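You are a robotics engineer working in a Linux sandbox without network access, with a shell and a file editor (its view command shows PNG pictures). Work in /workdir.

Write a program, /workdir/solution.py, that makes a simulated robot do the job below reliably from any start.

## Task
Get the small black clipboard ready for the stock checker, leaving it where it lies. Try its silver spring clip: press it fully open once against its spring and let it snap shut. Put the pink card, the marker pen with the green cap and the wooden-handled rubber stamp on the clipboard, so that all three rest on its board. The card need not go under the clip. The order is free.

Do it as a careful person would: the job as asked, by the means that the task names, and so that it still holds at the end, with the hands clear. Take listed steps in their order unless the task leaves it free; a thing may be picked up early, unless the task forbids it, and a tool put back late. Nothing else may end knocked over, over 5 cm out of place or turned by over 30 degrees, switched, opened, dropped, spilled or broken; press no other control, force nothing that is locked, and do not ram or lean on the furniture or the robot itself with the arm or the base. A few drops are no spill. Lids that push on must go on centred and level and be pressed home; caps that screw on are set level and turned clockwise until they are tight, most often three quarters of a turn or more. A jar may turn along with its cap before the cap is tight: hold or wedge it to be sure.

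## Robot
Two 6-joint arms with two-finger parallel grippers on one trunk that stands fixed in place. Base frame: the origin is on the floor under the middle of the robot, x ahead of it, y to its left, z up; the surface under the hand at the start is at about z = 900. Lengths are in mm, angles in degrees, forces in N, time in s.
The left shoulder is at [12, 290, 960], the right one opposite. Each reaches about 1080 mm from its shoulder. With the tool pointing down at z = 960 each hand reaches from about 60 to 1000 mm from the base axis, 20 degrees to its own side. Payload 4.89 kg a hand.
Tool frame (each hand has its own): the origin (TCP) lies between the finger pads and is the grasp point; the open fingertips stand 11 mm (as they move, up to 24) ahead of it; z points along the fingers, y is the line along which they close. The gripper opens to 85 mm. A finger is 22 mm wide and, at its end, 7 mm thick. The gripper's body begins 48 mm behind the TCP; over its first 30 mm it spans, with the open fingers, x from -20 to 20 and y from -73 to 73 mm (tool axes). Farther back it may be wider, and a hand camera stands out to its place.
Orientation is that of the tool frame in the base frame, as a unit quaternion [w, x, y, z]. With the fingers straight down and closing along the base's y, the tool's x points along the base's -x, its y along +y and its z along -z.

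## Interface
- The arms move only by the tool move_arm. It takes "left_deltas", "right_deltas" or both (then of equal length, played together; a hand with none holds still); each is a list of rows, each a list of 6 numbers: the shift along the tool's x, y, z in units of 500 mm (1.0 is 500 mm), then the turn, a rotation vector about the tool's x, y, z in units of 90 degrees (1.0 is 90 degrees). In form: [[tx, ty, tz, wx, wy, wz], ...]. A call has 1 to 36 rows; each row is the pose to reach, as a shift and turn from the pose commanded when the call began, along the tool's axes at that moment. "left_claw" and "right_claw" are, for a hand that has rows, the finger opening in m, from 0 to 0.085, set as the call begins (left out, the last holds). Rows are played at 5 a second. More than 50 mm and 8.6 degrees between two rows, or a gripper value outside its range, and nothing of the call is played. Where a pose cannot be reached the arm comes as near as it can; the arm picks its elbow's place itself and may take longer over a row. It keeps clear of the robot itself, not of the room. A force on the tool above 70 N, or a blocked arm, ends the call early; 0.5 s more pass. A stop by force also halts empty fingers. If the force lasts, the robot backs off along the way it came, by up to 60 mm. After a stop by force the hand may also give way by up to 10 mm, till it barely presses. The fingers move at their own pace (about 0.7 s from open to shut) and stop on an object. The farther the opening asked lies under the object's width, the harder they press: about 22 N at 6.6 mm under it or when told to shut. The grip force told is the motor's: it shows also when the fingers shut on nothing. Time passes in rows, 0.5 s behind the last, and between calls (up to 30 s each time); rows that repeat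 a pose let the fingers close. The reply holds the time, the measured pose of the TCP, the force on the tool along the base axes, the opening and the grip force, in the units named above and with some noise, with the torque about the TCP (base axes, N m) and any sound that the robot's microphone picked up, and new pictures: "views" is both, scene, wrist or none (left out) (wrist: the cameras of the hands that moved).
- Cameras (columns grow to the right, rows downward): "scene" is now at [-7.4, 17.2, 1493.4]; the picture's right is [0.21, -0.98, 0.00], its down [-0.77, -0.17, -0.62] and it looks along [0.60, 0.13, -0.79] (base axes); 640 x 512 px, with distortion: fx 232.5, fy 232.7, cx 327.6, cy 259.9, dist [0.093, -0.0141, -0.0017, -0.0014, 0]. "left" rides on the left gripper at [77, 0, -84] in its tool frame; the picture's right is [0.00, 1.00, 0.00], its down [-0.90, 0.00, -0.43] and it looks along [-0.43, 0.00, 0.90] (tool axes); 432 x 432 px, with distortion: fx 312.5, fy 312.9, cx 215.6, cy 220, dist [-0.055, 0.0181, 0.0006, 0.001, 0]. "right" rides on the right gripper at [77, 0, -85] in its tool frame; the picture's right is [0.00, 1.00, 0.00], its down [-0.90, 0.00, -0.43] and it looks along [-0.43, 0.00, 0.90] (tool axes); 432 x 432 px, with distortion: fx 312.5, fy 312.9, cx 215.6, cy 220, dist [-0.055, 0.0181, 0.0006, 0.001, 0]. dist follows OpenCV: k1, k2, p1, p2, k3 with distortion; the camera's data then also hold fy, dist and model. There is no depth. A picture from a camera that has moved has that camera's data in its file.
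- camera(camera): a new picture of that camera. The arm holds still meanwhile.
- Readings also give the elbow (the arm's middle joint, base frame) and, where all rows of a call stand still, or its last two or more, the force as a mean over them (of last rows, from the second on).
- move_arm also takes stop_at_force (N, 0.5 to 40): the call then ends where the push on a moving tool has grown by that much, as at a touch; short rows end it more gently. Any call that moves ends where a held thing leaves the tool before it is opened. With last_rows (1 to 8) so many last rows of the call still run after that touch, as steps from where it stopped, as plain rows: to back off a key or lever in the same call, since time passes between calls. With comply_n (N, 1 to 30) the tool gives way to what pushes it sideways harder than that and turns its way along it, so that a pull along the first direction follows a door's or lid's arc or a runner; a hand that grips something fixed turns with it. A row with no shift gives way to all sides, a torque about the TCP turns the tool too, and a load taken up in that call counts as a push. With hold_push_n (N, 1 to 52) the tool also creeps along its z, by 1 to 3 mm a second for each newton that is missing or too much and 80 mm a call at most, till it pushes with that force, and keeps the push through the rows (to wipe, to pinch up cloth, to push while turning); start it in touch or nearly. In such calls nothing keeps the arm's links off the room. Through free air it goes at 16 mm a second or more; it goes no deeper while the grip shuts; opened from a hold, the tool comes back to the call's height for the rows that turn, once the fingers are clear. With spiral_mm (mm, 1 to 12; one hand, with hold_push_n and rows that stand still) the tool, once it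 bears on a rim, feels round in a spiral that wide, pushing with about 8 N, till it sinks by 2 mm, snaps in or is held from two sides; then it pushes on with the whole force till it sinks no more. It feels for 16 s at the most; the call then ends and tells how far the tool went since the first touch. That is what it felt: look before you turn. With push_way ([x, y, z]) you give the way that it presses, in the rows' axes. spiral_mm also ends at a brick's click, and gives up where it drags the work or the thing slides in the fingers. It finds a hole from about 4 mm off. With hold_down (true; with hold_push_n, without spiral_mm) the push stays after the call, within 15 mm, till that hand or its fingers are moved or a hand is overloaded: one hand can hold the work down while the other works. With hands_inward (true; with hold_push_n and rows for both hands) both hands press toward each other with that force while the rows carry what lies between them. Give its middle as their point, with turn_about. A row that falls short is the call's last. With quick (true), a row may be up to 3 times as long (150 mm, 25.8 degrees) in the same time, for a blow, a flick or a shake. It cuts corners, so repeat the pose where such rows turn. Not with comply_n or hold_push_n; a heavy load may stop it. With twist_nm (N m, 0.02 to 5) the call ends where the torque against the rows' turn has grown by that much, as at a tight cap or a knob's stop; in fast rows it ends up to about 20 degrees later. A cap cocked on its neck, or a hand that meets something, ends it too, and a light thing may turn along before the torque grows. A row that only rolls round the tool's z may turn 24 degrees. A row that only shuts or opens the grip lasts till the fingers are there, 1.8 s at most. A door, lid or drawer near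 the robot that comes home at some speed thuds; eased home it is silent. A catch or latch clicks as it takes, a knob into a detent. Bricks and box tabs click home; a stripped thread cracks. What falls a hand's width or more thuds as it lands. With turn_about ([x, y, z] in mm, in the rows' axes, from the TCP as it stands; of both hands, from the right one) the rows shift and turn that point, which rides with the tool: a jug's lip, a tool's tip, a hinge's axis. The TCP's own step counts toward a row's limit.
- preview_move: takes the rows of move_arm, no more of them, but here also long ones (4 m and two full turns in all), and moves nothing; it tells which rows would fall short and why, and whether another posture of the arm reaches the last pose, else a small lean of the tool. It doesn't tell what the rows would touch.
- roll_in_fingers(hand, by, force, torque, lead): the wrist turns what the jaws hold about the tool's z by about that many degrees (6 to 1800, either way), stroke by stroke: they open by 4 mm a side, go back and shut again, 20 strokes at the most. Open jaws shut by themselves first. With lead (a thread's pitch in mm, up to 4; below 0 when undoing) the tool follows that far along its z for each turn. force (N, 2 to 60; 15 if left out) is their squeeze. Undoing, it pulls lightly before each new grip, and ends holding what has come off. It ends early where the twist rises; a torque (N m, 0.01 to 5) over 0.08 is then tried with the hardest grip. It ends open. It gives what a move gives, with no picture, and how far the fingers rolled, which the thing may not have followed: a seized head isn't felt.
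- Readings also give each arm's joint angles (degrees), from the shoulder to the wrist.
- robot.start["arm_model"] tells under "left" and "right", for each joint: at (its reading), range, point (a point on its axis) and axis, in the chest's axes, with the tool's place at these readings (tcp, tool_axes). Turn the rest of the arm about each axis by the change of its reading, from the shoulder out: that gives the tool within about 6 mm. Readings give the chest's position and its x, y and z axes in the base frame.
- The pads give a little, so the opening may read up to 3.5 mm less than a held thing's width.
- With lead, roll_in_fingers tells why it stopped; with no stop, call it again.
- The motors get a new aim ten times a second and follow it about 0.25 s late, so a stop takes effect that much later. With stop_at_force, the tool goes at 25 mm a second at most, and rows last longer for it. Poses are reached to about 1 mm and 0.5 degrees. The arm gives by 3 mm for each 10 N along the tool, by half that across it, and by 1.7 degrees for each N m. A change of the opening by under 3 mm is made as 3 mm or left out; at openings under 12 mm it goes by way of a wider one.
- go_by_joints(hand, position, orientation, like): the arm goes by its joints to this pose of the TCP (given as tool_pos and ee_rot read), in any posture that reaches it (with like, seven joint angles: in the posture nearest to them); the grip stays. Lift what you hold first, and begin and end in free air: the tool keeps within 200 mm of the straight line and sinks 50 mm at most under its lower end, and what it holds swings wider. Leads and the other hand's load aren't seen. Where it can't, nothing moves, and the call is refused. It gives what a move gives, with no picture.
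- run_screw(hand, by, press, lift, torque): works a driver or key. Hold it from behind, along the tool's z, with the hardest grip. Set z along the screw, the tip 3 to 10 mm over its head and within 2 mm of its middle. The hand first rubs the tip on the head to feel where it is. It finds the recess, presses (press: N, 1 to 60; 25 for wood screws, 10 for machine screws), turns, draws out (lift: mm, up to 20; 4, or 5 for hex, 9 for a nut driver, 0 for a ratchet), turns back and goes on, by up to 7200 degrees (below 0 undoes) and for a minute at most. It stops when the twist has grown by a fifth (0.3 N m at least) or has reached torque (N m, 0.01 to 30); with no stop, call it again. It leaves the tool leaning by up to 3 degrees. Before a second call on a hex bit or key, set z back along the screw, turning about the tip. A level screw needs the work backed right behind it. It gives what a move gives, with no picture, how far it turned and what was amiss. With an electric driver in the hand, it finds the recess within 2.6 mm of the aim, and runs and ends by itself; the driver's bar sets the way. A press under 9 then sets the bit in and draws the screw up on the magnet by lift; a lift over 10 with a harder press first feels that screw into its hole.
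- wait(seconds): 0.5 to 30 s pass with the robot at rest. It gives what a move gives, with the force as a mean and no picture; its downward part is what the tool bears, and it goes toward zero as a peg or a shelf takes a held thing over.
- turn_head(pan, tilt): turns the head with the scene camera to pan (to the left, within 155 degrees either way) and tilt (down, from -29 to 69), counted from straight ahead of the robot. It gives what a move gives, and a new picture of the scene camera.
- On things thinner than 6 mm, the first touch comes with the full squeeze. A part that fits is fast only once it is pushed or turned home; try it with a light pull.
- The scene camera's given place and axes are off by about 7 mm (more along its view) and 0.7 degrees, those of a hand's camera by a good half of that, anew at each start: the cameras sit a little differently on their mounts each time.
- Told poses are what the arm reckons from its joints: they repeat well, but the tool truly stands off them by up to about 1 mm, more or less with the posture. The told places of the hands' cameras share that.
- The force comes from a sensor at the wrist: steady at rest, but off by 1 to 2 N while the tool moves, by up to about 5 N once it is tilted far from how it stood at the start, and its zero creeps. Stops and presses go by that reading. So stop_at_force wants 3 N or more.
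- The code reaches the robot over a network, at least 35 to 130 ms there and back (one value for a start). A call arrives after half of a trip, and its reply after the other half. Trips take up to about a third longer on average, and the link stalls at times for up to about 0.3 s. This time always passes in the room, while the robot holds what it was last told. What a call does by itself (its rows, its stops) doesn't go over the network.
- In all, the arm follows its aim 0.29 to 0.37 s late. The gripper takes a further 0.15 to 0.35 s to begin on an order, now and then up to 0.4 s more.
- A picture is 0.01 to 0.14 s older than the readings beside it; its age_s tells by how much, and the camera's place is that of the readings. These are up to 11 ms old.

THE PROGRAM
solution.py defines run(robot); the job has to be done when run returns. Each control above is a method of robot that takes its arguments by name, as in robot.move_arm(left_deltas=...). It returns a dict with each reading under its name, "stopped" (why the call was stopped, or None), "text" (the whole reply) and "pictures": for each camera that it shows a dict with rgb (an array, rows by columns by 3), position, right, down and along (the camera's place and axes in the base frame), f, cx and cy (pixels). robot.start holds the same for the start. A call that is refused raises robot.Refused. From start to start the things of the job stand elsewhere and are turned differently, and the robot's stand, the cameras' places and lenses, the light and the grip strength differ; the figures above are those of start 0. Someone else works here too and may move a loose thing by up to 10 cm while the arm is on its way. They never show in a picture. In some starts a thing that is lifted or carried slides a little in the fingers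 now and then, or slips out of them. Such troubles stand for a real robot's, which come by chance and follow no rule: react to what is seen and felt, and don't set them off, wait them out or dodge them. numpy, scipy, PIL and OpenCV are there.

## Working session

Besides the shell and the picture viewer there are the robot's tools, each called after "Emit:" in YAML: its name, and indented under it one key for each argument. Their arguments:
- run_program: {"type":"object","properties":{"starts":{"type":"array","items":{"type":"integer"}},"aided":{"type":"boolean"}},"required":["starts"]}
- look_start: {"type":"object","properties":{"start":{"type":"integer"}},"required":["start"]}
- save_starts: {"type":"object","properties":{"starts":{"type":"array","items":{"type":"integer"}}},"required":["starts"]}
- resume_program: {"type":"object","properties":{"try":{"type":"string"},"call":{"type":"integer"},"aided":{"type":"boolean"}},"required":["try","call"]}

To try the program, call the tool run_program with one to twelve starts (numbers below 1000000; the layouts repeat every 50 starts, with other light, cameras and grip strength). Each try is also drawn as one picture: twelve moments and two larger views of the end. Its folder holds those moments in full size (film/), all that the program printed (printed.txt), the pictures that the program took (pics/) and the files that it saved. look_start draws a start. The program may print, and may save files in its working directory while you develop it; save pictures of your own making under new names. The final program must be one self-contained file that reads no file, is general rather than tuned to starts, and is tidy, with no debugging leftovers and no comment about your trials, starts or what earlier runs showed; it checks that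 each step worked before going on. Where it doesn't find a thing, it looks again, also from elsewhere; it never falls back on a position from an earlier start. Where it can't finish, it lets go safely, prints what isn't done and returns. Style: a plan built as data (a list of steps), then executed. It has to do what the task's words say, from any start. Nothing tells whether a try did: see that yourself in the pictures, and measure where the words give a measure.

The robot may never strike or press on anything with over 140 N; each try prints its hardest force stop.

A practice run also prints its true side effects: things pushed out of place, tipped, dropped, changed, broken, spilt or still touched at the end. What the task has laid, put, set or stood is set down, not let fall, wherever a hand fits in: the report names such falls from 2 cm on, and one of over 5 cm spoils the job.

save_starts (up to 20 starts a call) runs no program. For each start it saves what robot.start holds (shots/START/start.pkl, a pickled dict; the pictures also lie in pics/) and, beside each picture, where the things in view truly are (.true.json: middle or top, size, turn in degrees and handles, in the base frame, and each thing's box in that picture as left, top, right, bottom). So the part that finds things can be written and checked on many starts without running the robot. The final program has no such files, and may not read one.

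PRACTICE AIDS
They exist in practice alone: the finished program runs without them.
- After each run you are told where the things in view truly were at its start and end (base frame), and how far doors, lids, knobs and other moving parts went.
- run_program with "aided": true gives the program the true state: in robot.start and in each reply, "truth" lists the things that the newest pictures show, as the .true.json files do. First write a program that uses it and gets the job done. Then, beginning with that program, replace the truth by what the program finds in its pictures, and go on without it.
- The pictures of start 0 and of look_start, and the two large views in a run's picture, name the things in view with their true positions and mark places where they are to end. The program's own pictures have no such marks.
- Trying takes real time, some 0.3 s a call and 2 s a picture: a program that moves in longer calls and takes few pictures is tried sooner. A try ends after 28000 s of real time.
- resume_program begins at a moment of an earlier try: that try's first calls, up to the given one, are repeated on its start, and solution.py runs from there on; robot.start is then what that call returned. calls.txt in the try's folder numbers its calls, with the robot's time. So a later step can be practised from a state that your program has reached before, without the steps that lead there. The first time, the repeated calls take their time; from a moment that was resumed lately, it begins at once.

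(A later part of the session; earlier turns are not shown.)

```bash
cd /workdir && wc -l src/*.py && cat src/a_geometry.py && cat src/c_arm.py
```

```text
   95 src/a_geometry.py
  233 src/b_vision.py
  161 src/c_arm.py
  597 src/d_job.py
 1086 total
"""Get the clipboard ready: try its clip, then lay the card, the marker and the stamp on its board.

Lengths are in mm, angles in degrees and forces in N, all in the robot's base frame.
The job is the list PLAN at the end of this file; run() works through it.
"""
from contextlib import suppress
from dataclasses import dataclass, replace
from itertools import product

import cv2
import numpy as np
from scipy.optimize import least_squares
from scipy.spatial.transform import Rotation

BENCH = 900.0                   # height of the bench top
BOARD_TOP = BENCH + 12.0        # height of the clipboard's board
X, Y, Z = np.eye(3)


class Trouble(Exception):
    """A step did not go as it should; it may be tried again after a new look."""


class OutOfSight(Trouble):
    """A hand cannot bring its camera to bear on a point."""


# ---------------------------------------------------------------- geometry

def turn(axis, degrees):
    return Rotation.from_rotvec(np.asarray(axis, float) * np.radians(degrees)).as_matrix()


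def wrap(degrees, period=360):
    return (degrees + period / 2) % period - period / 2


def heading(degrees):
    return turn(Z, degrees) @ X


def bearing(vector):
    return np.degrees(np.arctan2(vector[1], vector[0]))


def at_height(point, z):
    return np.array([point[0], point[1], z], float)


def apart(a, b):
    """Level distance between two points."""
    return np.hypot(a[0] - b[0], a[1] - b[1])


def attitude(yaw, lean=0, roll=0):
    """Tool axes: fingers down, leaned towards the bearing yaw, then rolled about themselves."""
    return turn(Z, yaw) @ turn(Y, 180 - lean) @ turn(Z, roll)


def fingertip(gap):
    """How far the fingertips stand ahead of the TCP at this opening."""
    return np.sqrt(57.5 ** 2 - (gap / 2 - 5.6) ** 2) - 33.2


@dataclass(frozen=True)
class Spot:
    """Where a thing rests: the middle of its footprint and the bearing of its long side."""
    x: float
    y: float
    z: float
    yaw: float = 0.0

    @property
    def middle(self):
        return np.array([self.x, self.y, self.z])

    def place(self, points):
        return np.asarray(points, float) @ turn(Z, self.yaw).T + self.middle

    def local(self, points):
        return (np.asarray(points, float) - self.middle) @ turn(Z, self.yaw)

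    def moved(self, along=0, across=0, up=0, yaw=0):
        return Spot(*self.place([along, across, up]), self.yaw + yaw)


def box(xs, ys, zs):
    return np.array(list(product(xs, ys, zs)), float)


def lathe(profile):
    """Points on a body turned about z, from its (radius, height) profile."""
    return np.array([radius * heading(a) + height * Z for radius, height in profile for a in range(0, 360, 20)])


# ---------------------------------------------------------------- the arms

CAMERA_AT = np.array([77.0, 0.0, -84.5])        # a hand camera's place in tool axes
SIGHT_LINE = turn(Y, -17) @ Z                   # its line of sight that passes well clear of the fingers
CLEAR_HEIGHT = BENCH + 165                      # the TCP travels no lower between tasks
JOINTS = [0, 1, 3, 4, 5, 6]                     # the readings that belong to real joints
WRIST_ON_TOP = [45, 0, 0, 130, 40, -135, -90]   # posture in which the right hand can lie level, low down


class Arm:
    """One arm with its gripper and camera. A pose is a pair: TCP position, tool axes."""

    def __init__(self, robot, side):
        self.robot, self.side, self.reading = robot, side, robot.start
        self.model = robot.start["arm_model"][side]
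        self.chest = np.array(robot.start["chest position"])
        self.base = self.chest + self.model["point"][0]
        self.parking = np.array([400.0, 1.15 * self.base[1], 1160.0])
        self.mount, self.palette = np.zeros(6), Palette()
        self.look_limit = np.inf                # the greatest x at which the hand takes pictures
        self.holding = False

    def read(self, name):
        return self.reading[f"{self.side}_{name}"]

    @property
    def position(self):
        return np.array(self.read("tool_pos"), float)

    @property
    def axes(self):
        w, x, y, z = self.read("ee_rot")
        return Rotation.from_quat([x, y, z, w]).as_matrix()

    @property
    def gap(self):
        return self.read("finger_gap")

    @property
    def lies_level(self):
        """Whether the wrist is turned over, as in WRIST_ON_TOP."""
        return self.read("joint angles")[5] < 0

    def outward(self, point):
        return bearing(point - self.base)

    def can_reach(self, *poses):
        """Whether the arm, in its usual posture, gets to these poses with some room to spare."""
        start, limits = np.array(self.model["at"], float), np.array(self.model["range"], float)[JOINTS]
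        points, ways = self.chest + self.model["point"], np.array(self.model["axis"])

        def miss(angles, position, axes):
            place, frame = self.chest + self.model["tcp"], np.array(self.model["tool_axes"]).T
            for joint, angle in zip(JOINTS[::-1], angles[::-1]):
                swing = turn(ways[joint], angle - start[joint])
                place, frame = points[joint] + swing @ (place - points[joint]), swing @ frame
            return np.r_[place - position, 200 * (frame - axes).ravel()]

        spare = np.array([3, 3, 18, 3, 3, 3])
        bounds = (limits[:, 0] + spare, limits[:, 1] - 3)
        seed = np.clip(start[JOINTS], bounds[0] + 1, bounds[1] - 1)
        return all(least_squares(miss, seed, bounds=bounds, args=pose, max_nfev=30).cost < 1 for pose in poses)

    def play(self, poses, gap=None, **options):
        """One call of move_arm, a row for each pose; gives the reason if it was stopped."""
        position, axes = self.position, self.axes
        options[f"{self.side}_deltas"] = [
            np.r_[(p - position) @ axes / 500, Rotation.from_matrix(axes.T @ a).as_rotvec(degrees=True) / 90].tolist()
            for p, a in poses]
        if gap is not None:
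            options[f"{self.side}_claw"] = gap / 1000
        self.reading = self.robot.move_arm(**options)
        return self.reading["stopped"]

    def rows(self, poses, pace, spin):
        rows, position, axes = [], self.position, self.axes
        for goal, goal_axes in poses:
            swing = Rotation.from_matrix(axes.T @ goal_axes).as_rotvec(degrees=True)
            count = int(max(np.linalg.norm(goal - position) / pace, np.linalg.norm(swing) / spin)) + 1
            rows += [(position + (goal - position) * share, axes @ turn(swing, share))
                     for share in np.arange(1, count + 1) / count]
            position, axes = goal, goal_axes
        return rows + rows[-1:]

    def move(self, *poses, pace=40, spin=7, gap=None, touch=None):
        """Go through the poses at `pace` mm a row. With `touch` (N), tell whether a touch ended the move."""
        rows = self.rows(poses, pace, spin)
        for first in range(0, len(rows), 36):
            batch = rows[first:first + 36]
            stopped = self.play(batch, gap, **({"stop_at_force": touch} if touch else {}))
            if stopped and touch and "as much as was asked" in stopped:
                return True
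            if stopped and "left the tool" in stopped and not self.holding:
                return self.move(poses[-1], pace=pace, spin=spin, touch=touch)
            if self.holding and (self.gap < 1 or stopped and "left the tool" in stopped):
                self.holding = False
                raise Trouble("it slipped out of the fingers")
            if stopped:
                raise Trouble(f"the {self.side} arm was {stopped}")
            if np.linalg.norm(self.position - batch[-1][0]) > 10:
                raise Trouble(f"the {self.side} arm fell short")
        return False

    def shift(self, offset, **options):
        return self.move((self.position + offset, self.axes), **options)

    def press(self, depth):
        """Aim this much lower; against something firm the arm's give turns that into a steady push."""
        stopped = self.play([(self.position - depth * Z, self.axes)] * 3)
        if stopped:
            raise Trouble(f"the {self.side} arm was {stopped}")

    def grip(self, gap):
        self.holding = False
        self.play([(self.position, self.axes)] * 6, gap)

    def rise(self):
        if self.position[2] < CLEAR_HEIGHT - 5:
            top = at_height(self.position, CLEAR_HEIGHT)
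            inwards = -heading(self.outward(top))
            backs = [back for back in (0, 20, 40) if self.can_reach((top + back * inwards, self.axes))] + [60]
            self.move((top + backs[0] * inwards, self.axes), pace=25)

    def travel(self, position, axes, gap=None):
        """Go to a pose over everything on the bench, never turning the long way round."""
        self.rise()
        over = at_height(position, max(position[2], CLEAR_HEIGHT))
        poses = [(over, axes)] + ([(position, axes)] if position[2] < over[2] else [])
        if np.dot(self.axes[:, 1], axes[:, 1]) < -0.5:
            poses.insert(0, ((self.position + over) / 2, attitude(0, 20)))
        self.move(*poses, gap=gap)

    def park(self):
        if np.linalg.norm(self.position - self.parking) > 20:
            self.travel(self.parking, attitude(0), gap=85)

    def change_posture(self, position, axes, like):
        x, y, z, w = Rotation.from_matrix(axes).as_quat().tolist()
        self.reading = self.robot.go_by_joints(hand=self.side, position=position.tolist(),
                                               orientation=[w, x, y, z], like=list(like))
        if np.linalg.norm(self.position - position) > 12:
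            raise Trouble(f"the {self.side} arm did not change its posture")

    def picture(self):
        hidden = [part @ self.axes.T + self.position for part in gripper_parts(self.gap)]
        return View(self.robot.camera(camera=self.side)["pictures"][self.side], self.palette, self.mount, hidden)

    def look_at(self, point, yaw, lean=-5, distance=260):
        """Picture of a point from the bearing yaw, with the tool leaned further if it must be to get there."""
        outward = self.outward(point)
        for more, swing in product(range(0, 60, 10), (yaw, (yaw + outward) / 2)):
            axes = attitude(swing, lean + more)
            sight = axes @ SIGHT_LINE
            touching = point - axes @ CAMERA_AT
            pose = touching - sight * max(distance, (CLEAR_HEIGHT - touching[2]) / -sight[2]), axes
            if pose[0][0] < self.look_limit and self.can_reach(pose):
                self.travel(*pose, gap=85)
                return self.picture()
        raise OutOfSight(f"the {self.side} hand cannot look there")
```

```bash
cd /workdir && cat src/b_vision.py
```

```text
# ---------------------------------------------------------------- the things

@dataclass(frozen=True, eq=False)
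class Thing:
    """A thing as convex parts, each with the colour layer that it shows in."""
    name: str
    parts: tuple
    period: int                 # the turn after which it looks the same
    blob: tuple                 # a point of the first part, and the radius of one colour around it


def marker_part(radius, start, end):
    return lathe([(radius, start), (radius, end)]) @ turn(Y, 90).T + 8.7 * Z


CARD_LENGTH, CARD_WIDTH, CARD_THICKNESS = 127.0, 76.0, 2.0
KNOB_HEIGHT, KNOB_WIDTH, MARKER_WIDTH = 61.0, 31.0, 16.5
JAW_EDGE = 48.0                 # from the board's middle to the clip's jaw
STAMP_PARTS = (np.vstack([box((-30.3, 30.3), (-13.8, 13.8), (3, 15.5)), box((-27, 27), (-10.5, 10.5), (0, 19.3))]),
               lathe([(7.5, 19), (8.5, 35)]),
               lathe([(8.5, 35), (12, 45.5), (14.5, 54), (15.7, 61), (12.3, 68), (5.5, 73), (0, 76)]))

CARD = Thing("card", (("pink", box((-63.5, 63.5), (-38, 38), (0, 2))),), 180, (2 * Z, 35))
MARKER = Thing("marker", (("green", marker_part(9, -70, -25)), ("white", marker_part(8.3, -25, 70))),
               360, (-47.5 * X + 9 * Z, 9))
STAMP = Thing("stamp", tuple(("stamp", part) for part in STAMP_PARTS), 180, (15 * Z, 18))
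CLIPBOARD = Thing("clipboard", (("board", box((-99.5, 99.5), (-54.5, 54.5), (2, 11))),
                                ("board", np.vstack([box([78], (-20, 20), [23]), box([99], (-20, 20), [31])]))),
                  360, (12 * Z, 50))


# ---------------------------------------------------------------- seeing

def ramp(values, zero, one):
    return np.clip((values - zero) / (one - zero), 0, 1)


class Palette:
    """Tells materials apart in one camera's pictures, by their colour against the bench's wood."""

    def __init__(self):
        self.share, self.hue, self.light = -1.0, None, None

    def against_wood(self, rgb):
        """Brightness and two hues of each pixel, less the wood's as the picture with the most wood showed them."""
        smooth = cv2.GaussianBlur(rgb.astype(np.float32), (0, 0), 1.0) + 4
        red, green, blue = np.moveaxis(np.log(smooth), 2, 0)
        light, yellow, glaring = np.log(smooth.mean(axis=2)), green - blue, smooth[..., 0] > 250
        ruddy = red - green - 0.5 * yellow

        def matching(hue):
            return (np.abs(yellow - hue[0]) < 0.08) & (np.abs(ruddy - hue[1]) < 0.02)

        wood = (yellow > 0.17) & (yellow < 0.8) & (np.abs(ruddy) < 0.2)
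        wood = wood if wood.any() else ~wood
        wood &= light >= np.percentile(light[wood], 70)
        hue = np.median(yellow[wood]), np.median(ruddy[wood])
        share = np.mean(matching(hue) & ~glaring)
        if share > self.share:
            self.share, self.hue, self.light = share, hue, np.median(light[wood])
        wood = matching(self.hue) | glaring & (yellow > 0.17)
        level = np.percentile(light[wood], 80) if wood.mean() > 0.1 else self.light
        ruddy = ruddy - self.hue[1]
        return light - level, yellow - self.hue[0], np.where(glaring, np.maximum(ruddy, 0), ruddy)

    def layers(self, rgb):
        """How much each pixel looks like each material, from 0 to 1."""
        light, yellow, ruddy = self.against_wood(rgb)
        woody = ramp(yellow, -0.26, -0.14) * ramp(yellow, 0.34, 0.24)
        grey = ramp(yellow, -0.1, -0.28) * ramp(np.abs(ruddy - 0.03), 0.25, 0.15)
        white = grey * ramp(light, -1.0, -0.55)
        pink = ramp(ruddy, 0.1, 0.3) * ramp(yellow, -0.18, -0.42)
        green = ramp(ruddy, -0.15, -0.65)
        dark = ramp(light, -0.45, -0.85) * ramp(yellow, -0.02, -0.25) * ramp(np.abs(ruddy), 0.35, 0.2)
        brown = woody * ramp(ruddy, 0.025, 0.085) * ramp(ruddy, 0.3, 0.2) * ramp(light, -1.6, -1.2)
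        return {"light": light, "grey": grey, "white": white, "dark": dark, "pink": pink, "green": green,
                "bench": woody * ramp(ruddy, 0.08, 0.04) * ramp(ruddy, -0.2, -0.12) * ramp(light, -1.2, -0.9),
                "stamp": np.maximum(brown, 0.4 * white),                                # it has a white label
                "board": np.maximum(dark, 0.5 * np.max([pink, green, grey, brown], axis=0))}    # it may be loaded


def gripper_parts(gap):
    """Rough convex parts of the gripper in tool axes."""
    half, tip = gap / 2, fingertip(gap)
    finger = box((-13, 13), (half - 2, half + 13), (tip - 40, tip + 2))
    links = np.vstack([box((-16, 16), (half - 2, half + 34), [tip - 36]), box((-22, 22), (8, 75), [-56])])
    palm = box((-24, 24), (-40, 40), (-56, -47))
    return [finger, links, finger * [1, -1, 1], links * [1, -1, 1], palm]


class Camera:
    """The geometry of one picture; mount is the camera's shift and turn from its told place."""

    def __init__(self, shot, mount=np.zeros(6)):
        told = np.column_stack([shot["right"], shot["down"], shot["along"]])
        self.origin = np.asarray(shot["position"]) + told @ mount[:3]
        self.axes = told @ Rotation.from_rotvec(mount[3:], degrees=True).as_matrix()
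        self.focal = np.array([shot["f"], shot.get("fy", shot["f"])])
        self.centre = np.array([shot["cx"], shot["cy"]])
        self.distortion = shot.get("dist", np.zeros(5))

    def project(self, points):
        local = (points - self.origin) @ self.axes
        depth = np.maximum(local[..., 2], 1.0)
        x, y = np.clip(local[..., 0] / depth, -1.7, 1.7), np.clip(local[..., 1] / depth, -1.7, 1.7)
        k1, k2, p1, p2, k3 = self.distortion
        r2 = np.minimum(x * x + y * y, 3.0)
        gain = 1 + r2 * (k1 + r2 * (k2 + r2 * k3))
        return self.centre + self.focal * np.stack([x * gain + 2 * p1 * x * y + p2 * (r2 + 2 * x * x),
                                                    y * gain + 2 * p2 * x * y + p1 * (r2 + 2 * y * y)], axis=-1)


def paint(canvas, pixels, value):
    hull = cv2.convexHull(np.round(pixels * 16).astype(np.int32))
    cv2.fillConvexPoly(canvas, hull, value, cv2.LINE_AA, 4)


class View(Camera):
    """One picture, with the means to find things in it."""

    def __init__(self, shot, palette, mount=np.zeros(6), hidden=()):
        super().__init__(shot, mount)
        self.shot = shot
        self.layers = palette.layers(shot["rgb"])
        seen = np.full(shot["rgb"].shape[:2], 255, np.uint8)
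        for part in hidden:
            paint(seen, self.project(part), 0)
        self.layers["seen"] = (seen == 255).astype(np.float32)

    def sample(self, layer, points):
        """A layer's values at a grid of points; zero where they are out of sight."""
        image = (self.layers[layer] * self.layers["seen"]).astype(np.float32)
        return cv2.remap(image, self.project(points).astype(np.float32), None, cv2.INTER_LINEAR)

    def outline(self, thing, spot, margin=0):
        """The window that the thing would fill, and the share of each pixel in each of its layers."""
        parts = [(layer, self.project(spot.place(points))) for layer, points in thing.parts]
        pixels = np.vstack([part for _, part in parts])
        size = self.layers["seen"].shape[::-1]
        low = np.clip(pixels.min(axis=0) - margin - 2, 0, np.subtract(size, 1)).astype(int)
        high = np.clip(pixels.max(axis=0) + margin + 3, low + 1, size).astype(int)
        shares = {layer: np.zeros((high - low)[::-1], np.uint8) for layer, _ in parts}
        for (layer, part), (name, share) in product(parts, shares.items()):
            paint(share, part - low, 255 if name == layer else 0)
        window = np.s_[low[1]:high[1], low[0]:high[0]]
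        return window, {name: share * self.layers["seen"][window] / 255 for name, share in shares.items()}

    def support(self, thing, spot):
        """Pixels that speak for the thing being there, less those that speak against it."""
        window, shares = self.outline(thing, spot)
        return sum(np.sum(share * (2 * self.layers[name][window] - 1)) for name, share in shares.items())

    def likeness(self, thing, spot):
        """From 0 to 1: how well the thing's colours fill its outline and stop at it."""
        points = spot.place(np.vstack([points for _, points in thing.parts]))
        if np.mean(self.sample("seen", points[None])) < 0.45:
            return 0.0
        rim = int(np.clip(7 * self.focal[0] / np.linalg.norm(spot.middle - self.origin), 2, 12))
        window, shares = self.outline(thing, spot, 2 * rim)
        whole = (sum(shares.values()) > 0.3).astype(np.uint8)
        around = cv2.dilate(whole, np.ones((2 * rim + 3,) * 2, np.uint8)) - cv2.dilate(whole, np.ones((3, 3), np.uint8))

        def mean(name, weights):
            return float(np.sum(self.layers[name][window] * weights) / (np.sum(weights) + 1e-6))

        around = around * self.layers["seen"][window]
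        if thing is CLIPBOARD:
            signs = (1.4 * (mean("dark", whole) + mean("pink", whole)), 2.5 * mean("bench", around),
                     self.clip_likeness(spot))
            return min(signs) - mean("dark", around) - mean("bench", whole)
        return min(mean(name, share) for name, share in shares.items()) - mean(thing.parts[0][0], around)

    def clip_likeness(self, board):
        """How far the clip's place, where nothing hides it, is grey and brighter than the board beside it."""
        clip = board.place(box(range(54, 75, 4), range(-25, 26, 5), [18]))[None]
        beside = board.place(box(range(60, 91, 5), (-46, -42, 42, 46), [12]))[None]
        grey = self.sample("grey", clip)
        contrast = ramp(self.sample("light", clip) - np.percentile(self.sample("light", beside), 30), 0.2, 0.8)
        return float(np.sum(contrast * grey) / max(np.sum(grey), 0.3 * grey.size))

    def blobs(self, thing, level, around, radius, count):
        """Points near `around` where a patch of the thing's main colour stands out."""
        anchor, size = thing.blob
        step = max(size / 5, 2.5)
        points = grid(around, radius + 2 * size, step, level + anchor[2])
        layer = thing.parts[0][0]
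        colour = self.sample("dark" if layer == "board" else layer, points)
        strength = (cv2.GaussianBlur(colour, (0, 0), 0.6 * size / step)
                    - cv2.GaussianBlur(colour, (0, 0), 1.8 * size / step))
        peaks = (strength == cv2.dilate(strength, np.ones((11, 11), np.uint8))) & (strength > 0.1)
        peaks &= np.linalg.norm(points[..., :2] - around[:2], axis=-1) < radius + np.hypot(*anchor[:2])
        return points[peaks][np.argsort(-strength[peaks])][:count]

    def find(self, thing, level, around, radius, count=4):
        """(likeness, spot) of what may be the thing resting at this level, the best first."""
        found = []
        for point in self.blobs(thing, level, around, radius, count):
            guesses = [Spot(*point, yaw).moved(*-thing.blob[0]) for yaw in range(0, thing.period, 12)]
            spot = fit([self], thing, max(guesses, key=lambda guess: self.support(thing, guess)))
            if thing is CLIPBOARD:
                spot = fit([self], thing, max(spot, spot.moved(yaw=180), key=self.clip_likeness))
            found.append((self.likeness(thing, spot), spot))
        return sorted(found, key=lambda entry: -entry[0])


def grid(around, radius, step, z):
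    """Level square of points: x grows with the row, y with the column."""
    span = np.arange(-radius, radius + step, step)
    xs, ys = np.meshgrid(around[0] + span, around[1] + span, indexing="ij")
    return np.stack([xs, ys, np.full_like(xs, z)], axis=-1)


def fit(views, thing, spot, free_height=False):
    """Shift and turn the thing, in ever finer steps, until its outline suits the views best."""
    def support(candidate):
        return sum(view.support(thing, candidate) for view in views)

    ways = [(1, 0, 0, 0), (0, 1, 0, 0), (0, 0, 0, 1), (0, 0.8, 0, 1), (0, -0.8, 0, 1)]
    ways += [(0, 0, 1, 0)] if free_height else []
    best = support(spot)
    for step in (8, 4, 2, 1, 0.5, 0.25):
        for _ in range(12):
            before = best
            for way, sign in product(ways, (step, -step)):
                candidate = spot.moved(*np.multiply(way, sign))
                value = support(candidate)
                if value > best:
                    best, spot = value, candidate
            if best == before:
                break
    return replace(spot, yaw=wrap(spot.yaw, thing.period))
```

```bash
cd /workdir && sed -n 1,430p src/d_job.py
```

```text
# ---------------------------------------------------------------- what is known of the bench

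ALIKE = 0.5                     # the likeness from which a thing counts as seen


class Job:
    """The two arms, where things were last seen, and what is left to do."""

    def __init__(self, robot):
        self.robot, self.palette = robot, Palette()
        self.left, self.right = Arm(robot, "left"), Arm(robot, "right")
        self.edge = None        # a Spot on the bench's front edge, heading into the bench
        self.seen = {}          # thing -> Spot
        self.views = []         # the two pictures in which a thing was last measured
        self.attempt = 0        # how often the present step has been tried before
        self.clip_tried, self.missing = False, [CARD, MARKER, STAMP]

    def take(self, arm):
        """Have the other arm make room for this one."""
        (self.left if arm is self.right else self.right).park()
        return arm

    def survey(self):
        self.left.park()
        self.right.park()
        return View(self.robot.turn_head(pan=0, tilt=42)["pictures"]["scene"], self.palette)

    def on_board(self, spot, margin=0):
        if CLIPBOARD not in self.seen:
            return False
        along, across, _ = self.seen[CLIPBOARD].local(spot.middle)
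        return abs(along) < 100 - margin and abs(across) < 55 - margin

    def sightings(self, view, thing, around, radius, least, count=4):
        """Spots on the bench or the board where the view may show the thing, the best first."""
        found = []
        for likeness, spot in view.find(thing, BENCH, around, radius, count):
            if thing is not CLIPBOARD and self.on_board(spot):
                spot = fit([view], thing, replace(spot, z=BOARD_TOP))
                likeness = view.likeness(thing, spot)
            if likeness > least and -15 < self.edge.local(spot.middle)[0] < 680:
                found.append((likeness, spot))
        return [spot for _, spot in sorted(found, key=lambda entry: -entry[0])]

    def places_to_look(self, thing):
        """Where it was last seen, then what the head makes out, then all over the bench."""
        if thing in self.seen:
            yield self.seen[thing].middle
        middle = np.array([self.edge.x + 320, 0, BENCH])
        for spot in self.sightings(self.survey(), thing, middle, 620, 0.3, 12)[:4]:
            yield spot.middle
        for y, depth in product((400, 150, -100, -350), (110, 330, 520)):
            yield np.array([self.edge.x + depth, y, BENCH])

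    def look_for(self, thing, point, arm=None):
        """Measure a thing that lies near the point, in two hand pictures from different sides."""
        if arm is None or abs(point[1] - arm.base[1]) > 680:
            arm = self.left if point[1] > 0 else self.right
        self.take(arm)
        for _ in range(3):
            yaw = 0 if thing is CLIPBOARD else np.clip(arm.outward(point), -30, 30)
            try:
                first = arm.look_at(point, yaw + 25)
                found = self.sightings(first, thing, point, 220, ALIKE - 0.1)
                if not found:
                    break
                point, aimed = found[0].middle, apart(found[0].middle, point) < 60
                if aimed:
                    self.views = [first, arm.look_at(point, yaw - 25, lean=15)]
                    spot = self.measure(thing, found[0])
                    if spot:
                        return spot
            except OutOfSight:
                break
        return None

    def measure(self, thing, guess):
        """The spot on which the last two views agree, if there is one; it may lie on top of something low."""
        spot = fit(self.views, thing, guess)
        if thing not in (CARD, CLIPBOARD):
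            free = fit(self.views, thing, spot, free_height=True)
            spot = free if 5 < free.z - spot.z < 40 else spot
        if min(view.likeness(thing, spot) for view in self.views) < ALIKE:
            return None
        self.seen[thing] = spot
        return spot

    def locate(self, thing, arm=None):
        for point in self.places_to_look(thing):
            spot = self.look_for(thing, point, arm)
            if spot:
                return spot
        self.seen.pop(thing, None)
        raise Trouble(f"the {thing.name} is nowhere to be seen")

    def confirm(self, arm, thing, spot, tolerance):
        """One more picture from where the hand is now: the thing must still be at its spot."""
        view = arm.picture()
        now = fit([view], thing, spot)
        if apart(now.middle, spot.middle) > tolerance or view.likeness(thing, now) < ALIKE - 0.15:
            raise Trouble(f"the {thing.name} is no longer where it was")
        return replace(now, yaw=spot.yaw + wrap(now.yaw - spot.yaw, thing.period))

    def free_spot(self, arm, wish, room, stray):
        """The point within `stray` mm of `wish` that best combines being near with `room` mm of bare bench."""
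        view = self.take(arm).look_at(wish, arm.outward(wish) / 2, distance=380)
        points = grid(wish, 240, 4, BENCH)
        bare = np.maximum(view.sample("bench", points), view.sample("pink", points))
        bare = (cv2.medianBlur(bare, 5) > 0.4) & (self.edge.local(points)[..., 0] > 0)
        space = 4 * cv2.distanceTransform(np.pad(bare, 1).astype(np.uint8), cv2.DIST_L2, 5)[1:-1, 1:-1]
        distance = np.linalg.norm(points - wish, axis=-1)
        merit = np.where(distance < stray, 10 * np.minimum(space, room) - distance, -np.inf)
        best = np.unravel_index(np.argmax(merit), merit.shape)
        if space[best] < 0.55 * room:
            raise Trouble("there is no free place on the bench")
        return points[best]

    def let_go(self):
        """After trouble: set down what is held, open the fingers and get both hands clear."""
        self.left.reading = self.right.reading = self.robot.wait(seconds=0.5)
        for arm in (self.left, self.right):
            if arm.holding:
                with suppress(Trouble, self.robot.Refused):
                    arm.shift((BENCH - arm.position[2]) * Z, pace=3, touch=4)
            with suppress(Trouble, self.robot.Refused):
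                if 0.5 < arm.gap < 36 and arm.read("grasp_force") > 5:
                    arm.grip(arm.gap + 12)
                arm.holding = False
                if arm.lies_level:
                    arm.shift(-45 * heading(bearing(arm.axes[:, 2])), pace=10)
            with suppress(Trouble, self.robot.Refused):
                stand_wrist_up(self) if arm.lies_level else arm.rise()


# ---------------------------------------------------------------- getting one's bearings

def front_edge(view, guess, span):
    """The straight line near the guess where lit bench gives way to the dark below it."""
    depths = np.arange(-span - 10, span + 70, 1.0)
    strip = np.stack(np.meshgrid(depths, np.arange(-150, 151, 6.0), [0.0], indexing="ij"), axis=-1)[:, :, 0]
    lines = []
    for yaw in np.arange(-10, 10.1, 0.5):
        points = guess.moved(yaw=yaw).place(strip)
        light, bench, seen = (view.sample(layer, points) for layer in ("light", "bench", "seen"))
        step = np.clip(light[8:] - light[:-8], -0.5, 1) * (seen[8:] * seen[:-8] > 0.99)
        behind = np.array([bench[row + 8:row + 68].mean() for row in range(len(step) - 60)])
        merit = step.mean(axis=1)[:len(behind)] * behind
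        row = np.argmax(cv2.blur(merit, (1, 5)))
        lines.append((merit[row], guess.moved(yaw=yaw).moved(depths[row + 4])))
    merit, line = max(lines, key=lambda entry: entry[0])
    if merit < 0.1:
        raise Trouble("the bench's edge is not to be seen")
    return line


def find_edge(job):
    """Roughly with the head's camera, then closely with the right hand's."""
    rough = front_edge(job.survey(), Spot(450.0, 60.0 * job.attempt - 150, BENCH), 200)
    view = job.right.look_at(rough.place([80, 0, 0]), 0, lean=-10, distance=300)
    job.edge = front_edge(view, rough, 70)
    job.left.look_limit = job.right.look_limit = job.edge.x + 410


def learn_camera(job, side, thing):
    """Work out how a hand camera really sits, from pictures of one thing taken from five sides."""
    arm = getattr(job, side)
    spot = job.locate(thing, arm)
    outward = np.clip(arm.outward(spot.middle), -20, 20)
    ends = np.array([[-40, 0, thing.blob[0][2]], [40, 0, thing.blob[0][2]]])
    shots, marks = [], []
    for swing, lean in ((-65, -10), (-45, 25), (0, 5), (45, 25), (65, -10)):
        view = job.take(arm).look_at(spot.middle, outward + swing, lean)
        here = fit([view], thing, spot)
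        if view.likeness(thing, here) > ALIKE:
            shots.append(view.shot)
            marks.append(view.project(here.place(ends)))
    if len(shots) < 4:
        raise Trouble(f"the {thing.name} is missing from some pictures")

    def misses(values):
        points = spot.moved(values[6], values[7], 0, values[8]).place(ends)
        pixels = [Camera(shot, values[:6]).project(points) - mark for shot, mark in zip(shots, marks)]
        return np.r_[np.ravel(pixels) / 0.5, values[:6] / [3, 3, 4, 0.3, 0.3, 0.3]]

    result = least_squares(misses, np.zeros(9))
    if np.abs(result.fun[:-6]).max() > 6:
        raise Trouble(f"the pictures of the {thing.name} do not agree")
    arm.mount = result.x[:6]


def locate_board(job):
    board = job.locate(CLIPBOARD, job.right)
    if abs(board.yaw) > 60:
        raise Trouble("the board's open end does not face the robot")
    return board


# ---------------------------------------------------------------- the clip

def try_clip(job):
    """Push the clip's lever down to its stop with the shut fingers, then whip them away."""
    board = locate_board(job)
    arm, axes = job.take(job.right), attitude(board.yaw, 10)

    def fingers_at(height):
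        return board.place([92, 0, height]) - axes @ [11, 0, fingertip(0)], axes

    arm.travel(*fingers_at(110), gap=60)
    job.confirm(arm, CLIPBOARD, board, 6)
    arm.grip(0)
    arm.move(fingers_at(40), pace=12)
    touched = arm.move(fingers_at(20), pace=2, touch=3)
    top = arm.position[2]
    if not touched or not fingers_at(23)[0][2] < top < fingers_at(37)[0][2]:
        raise Trouble("the clip's lever is not where it was seen")
    arm.press(16)
    for _ in range(8):
        before = arm.position[2]
        arm.press(3)
        push, at_stop = arm.read("wrist_force")[2], before - arm.position[2] < 0.4
        if at_stop and push > 22 or push > 45:
            break
    stroke = top - arm.position[2]
    arm.play([(arm.position - 120 * axes[:, 2], axes)] * 3, quick=True)
    if not (at_stop and 5 < stroke < 15):
        raise Trouble("the clip did not open fully")
    job.clip_tried = True


# ---------------------------------------------------------------- the card

OVERHANG = 40.0                 # how far the card is drawn out over the bench's edge
CARD_SLOT = (-50.0, -18.0)      # the card's middle on the board


def slide_card(job, card, goal, yaw, behind=0.0):
    """Press two fingertips on the card, `behind` its middle, and draw it slowly to the goal."""
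    arm, gap = job.take(job.right), 45
    goal = replace(goal, yaw=card.yaw + wrap(goal.yaw - card.yaw, 180))
    touch = card.place([behind, 0, CARD_THICKNESS + fingertip(gap)])
    arm.travel(touch + 45 * Z, attitude(yaw), gap=gap)
    job.confirm(arm, CARD, card, 5)
    if not arm.move((touch + 12 * Z, attitude(yaw)), pace=5, touch=3):
        if not arm.move((touch - 15 * Z, attitude(yaw)), pace=2, touch=3):
            raise Trouble("the fingers did not meet the card")
    if arm.position[2] > touch[2] + 14:
        raise Trouble("the fingers met something above the card")
    arm.press(7)
    end = at_height(goal.place([behind, 0, 0]), arm.position[2])
    job.seen[CARD] = goal
    arm.move((end, attitude(yaw + goal.yaw - card.yaw)), pace=3, spin=2)
    arm.shift(30 * Z, pace=8)


def look_at_card(job, facing):
    """The card's spot, with its long side counted towards the bearing `facing`."""
    card = job.locate(CARD, job.right)
    return replace(card, yaw=facing + wrap(card.yaw - facing, 180))


def draw_card_out(job, card):
    """Bring the card to the bench's edge in front of the board, end on and partly over the edge."""
    edge = job.edge
    wish = edge.place([80, front_of_board(job) + 55, 0])
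    ready = Spot(*job.free_spot(job.right, wish, 76, 40), edge.yaw)
    goal = edge.moved(CARD_LENGTH / 2 - OVERHANG, edge.local(ready.middle)[1])
    for _ in range(8):
        card = replace(card, yaw=edge.yaw + wrap(card.yaw - edge.yaw, 180))
        deep, aside, _ = goal.local(card.middle)
        askew = card.yaw - edge.yaw
        if abs(deep) < 5 and abs(aside) < 20 and abs(askew) < 6:
            return card
        if abs(aside) < 35 and abs(askew) < 25:
            slide_card(job, card, goal, card.yaw, behind=22)
        else:
            slide_card(job, card, ready, edge.yaw + askew / 3)
        card = job.locate(CARD, job.right)
    raise Trouble("the card would not come to the bench's edge")


def stand_wrist_up(job):
    """From the level posture back to the usual one."""
    arm = job.right
    high = at_height(arm.position, BENCH + 220)
    back = np.array([job.edge.x, -180, high[2]])
    arm.move((high, arm.axes), (back, arm.axes), pace=30)
    arm.change_posture(back, attitude(0), arm.model["at"])


def pinch_card(job, card):
    """Take the overhanging end by its faces, with the hand level."""
    arm, axes = job.right, attitude(card.yaw, 90, 90)
    end = card.place([-CARD_LENGTH / 2, 0, CARD_THICKNESS / 2 + 0.5])
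    before = end - 45 * axes[:, 2]
    arm.travel(at_height(end, BENCH + 220) + 40 * axes[:, 2], attitude(0), gap=24)
    arm.change_posture(at_height(before, BENCH + 220), axes, WRIST_ON_TOP)
    arm.move((before, axes), pace=25)
    if arm.move((end, axes), pace=4, touch=6):
        raise Trouble("the fingers met something before the card")
    arm.grip(0)
    if not 1 < arm.gap < 5:
        raise Trouble("the card is not between the fingers")
    arm.holding = True
    arm.move((end + 12 * Z, axes), pace=5)


def ease_card_down(job, slot):
    """Set the card's far end on the board, then lower the near end on the under finger and draw that away."""
    arm, gap = job.right, 18

    def tilted(pitch):
        return attitude(slot.yaw, 90 - pitch, 90)

    def far_end_at(along, height):
        return slot.place([CARD_LENGTH / 2 + along, 0, height]) - CARD_LENGTH * tilted(22)[:, 2], tilted(22)

    def under_tip_at(along, height, pitch):
        tip = slot.place([along - CARD_LENGTH / 2, 0, height])
        return tip - tilted(pitch) @ [0, -gap / 2, fingertip(gap)], tilted(pitch)

    over_bench = at_height(arm.position + 75 * arm.axes[:, 2], far_end_at(0, 10)[0][2])
    try:
        arm.move((over_bench, attitude(bearing(arm.axes[:, 2]), 68, 90)), far_end_at(-125, 10), far_end_at(0, 10),
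                 pace=15, spin=4)
    finally:
        job.seen[CARD] = Spot(*at_height(arm.position + 55 * arm.axes[:, 2], BENCH), slot.yaw)
    arm.move(far_end_at(0, 1.8), pace=3, touch=5)
    arm.grip(gap)
    arm.move(under_tip_at(19.5, 23, 30), under_tip_at(11.5, 12, 38), under_tip_at(5.5, 5, 46),
             under_tip_at(-2.5, 2, 48), under_tip_at(-20, 2, 48), pace=3, spin=2.5)
    arm.move(under_tip_at(-45, 40, 48), pace=15)


def lay_card(job):
    board = locate_board(job)
    slot = board.moved(*CARD_SLOT, BOARD_TOP - BENCH)
    card = look_at_card(job, board.yaw)
    if not job.on_board(card):
        pinch_card(job, draw_card_out(job, card))
        ease_card_down(job, slot)
        stand_wrist_up(job)
        card = look_at_card(job, board.yaw)
    for _ in range(3):
        along, across, _ = slot.local(card.middle)
        if not job.on_board(card) or abs(along) < 4 and abs(across) < 5 and abs(card.yaw - slot.yaw) < 3.5:
            break
        slide_card(job, card, slot, slot.yaw - 90 + (card.yaw - slot.yaw) / 3)
        card = look_at_card(job, board.yaw)
    if not job.on_board(card, margin=15):
        raise Trouble("the card is not well on the board")


# ---------------------------------------------------------------- the marker and the stamp

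LANE = 110.0                    # things are carried across the bench this far behind its edge
RELAY = {MARKER: 60.0, STAMP: -95.0}    # where they change hands: so far left of the board's open end
MARKER_END = 40.0               # over the board the marker is held this far from its middle


@dataclass(frozen=True, eq=False)
class Hold:
    """A way to hold a thing, in the thing's own axes."""
    point: np.ndarray
    yaw: float
    lean: float
    width: float

    def pose(self, spot):
        return spot.place(self.point), attitude(spot.yaw + self.yaw, self.lean)

    def hover(self, spot):
        position, axes = self.pose(spot)
        return position - 60 * axes[:, 2], axes

    def workable(self, arm, *spots):
        return all(arm.can_reach(self.hover(spot), self.pose(spot), self.pose(spot.moved(up=40))) for spot in spots)

    def clutter(self, view, spot):
        """The share of the room for the fingers, on both sides of the thing, that is not bare bench."""
        sides = np.array([0, 3, 6, 9, 12, 20, 28, 36]) + self.width / 2 + 8
        beside = box((-12, -6, 0, 6, 12), np.r_[-sides, sides], [0]) @ turn(Z, self.yaw).T
        return 1 - np.mean(view.sample("bench", spot.place(beside + at_height(self.point, 0))[None]))


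def stamp_hold(yaw, lean):
    """By the knob, which lies well within the pads."""
    return Hold(KNOB_HEIGHT * Z - 3 * attitude(yaw, lean)[:, 2], yaw, lean, KNOB_WIDTH)


def marker_hold(marker, ahead):
    """Across the marker, `ahead` of its middle as the hand faces, the fingertips just clear of what it lies on."""
    yaw = 0 if abs(marker.yaw) < 125 else -180 * np.sign(marker.yaw)
    return Hold(ahead * heading(yaw) + (3.2 + fingertip(MARKER_WIDTH)) * Z, yaw, 0, MARKER_WIDTH)


def pick(job, arm, thing, spot, hold):
    """Take a thing, checking from just above it and again with the fingers round it that it is still there."""
    job.take(arm).travel(*hold.hover(spot), gap=hold.width + 20)
    spot = job.confirm(arm, thing, spot, 8)
    if arm.move(hold.hover(spot), hold.pose(spot), pace=5, touch=5):
        if np.linalg.norm(arm.position - hold.pose(spot)[0]) > 7:
            raise Trouble(f"the fingers met something on the way to the {thing.name}")
        arm.shift(3 * Z)
    job.confirm(arm, thing, spot, 6)
    arm.grip(0)
    if abs(arm.gap - hold.width) > 5:
        raise Trouble(f"the fingers did not get the {thing.name}")
    arm.holding = True
    return spot


def carry(job, arm, thing, hold, route, clearance):
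    """Take the held thing along the route, `clearance` above the bench, and set it down by feel at its end."""
    start, goal = route[0], route[-1]
    height = max(BENCH + clearance, start.z + 14)
    position, axes = hold.pose(goal)
    try:
        arm.move(hold.pose(replace(start, z=height)), pace=8)
        arm.move(*(hold.pose(replace(spot, z=height)) for spot in route[1:]), pace=22, spin=5)
        if not arm.move((position - 10 * Z, axes), pace=2, touch=5):
            raise Trouble(f"the {thing.name} did not come to rest")
    finally:
        job.seen[thing] = Spot(*at_height(arm.position, goal.z), goal.yaw)
    arm.grip(arm.gap + 12)
    job.seen[thing] = goal
    arm.shift(40 * Z, pace=8)
    arm.rise()


def front_of_board(job):
```

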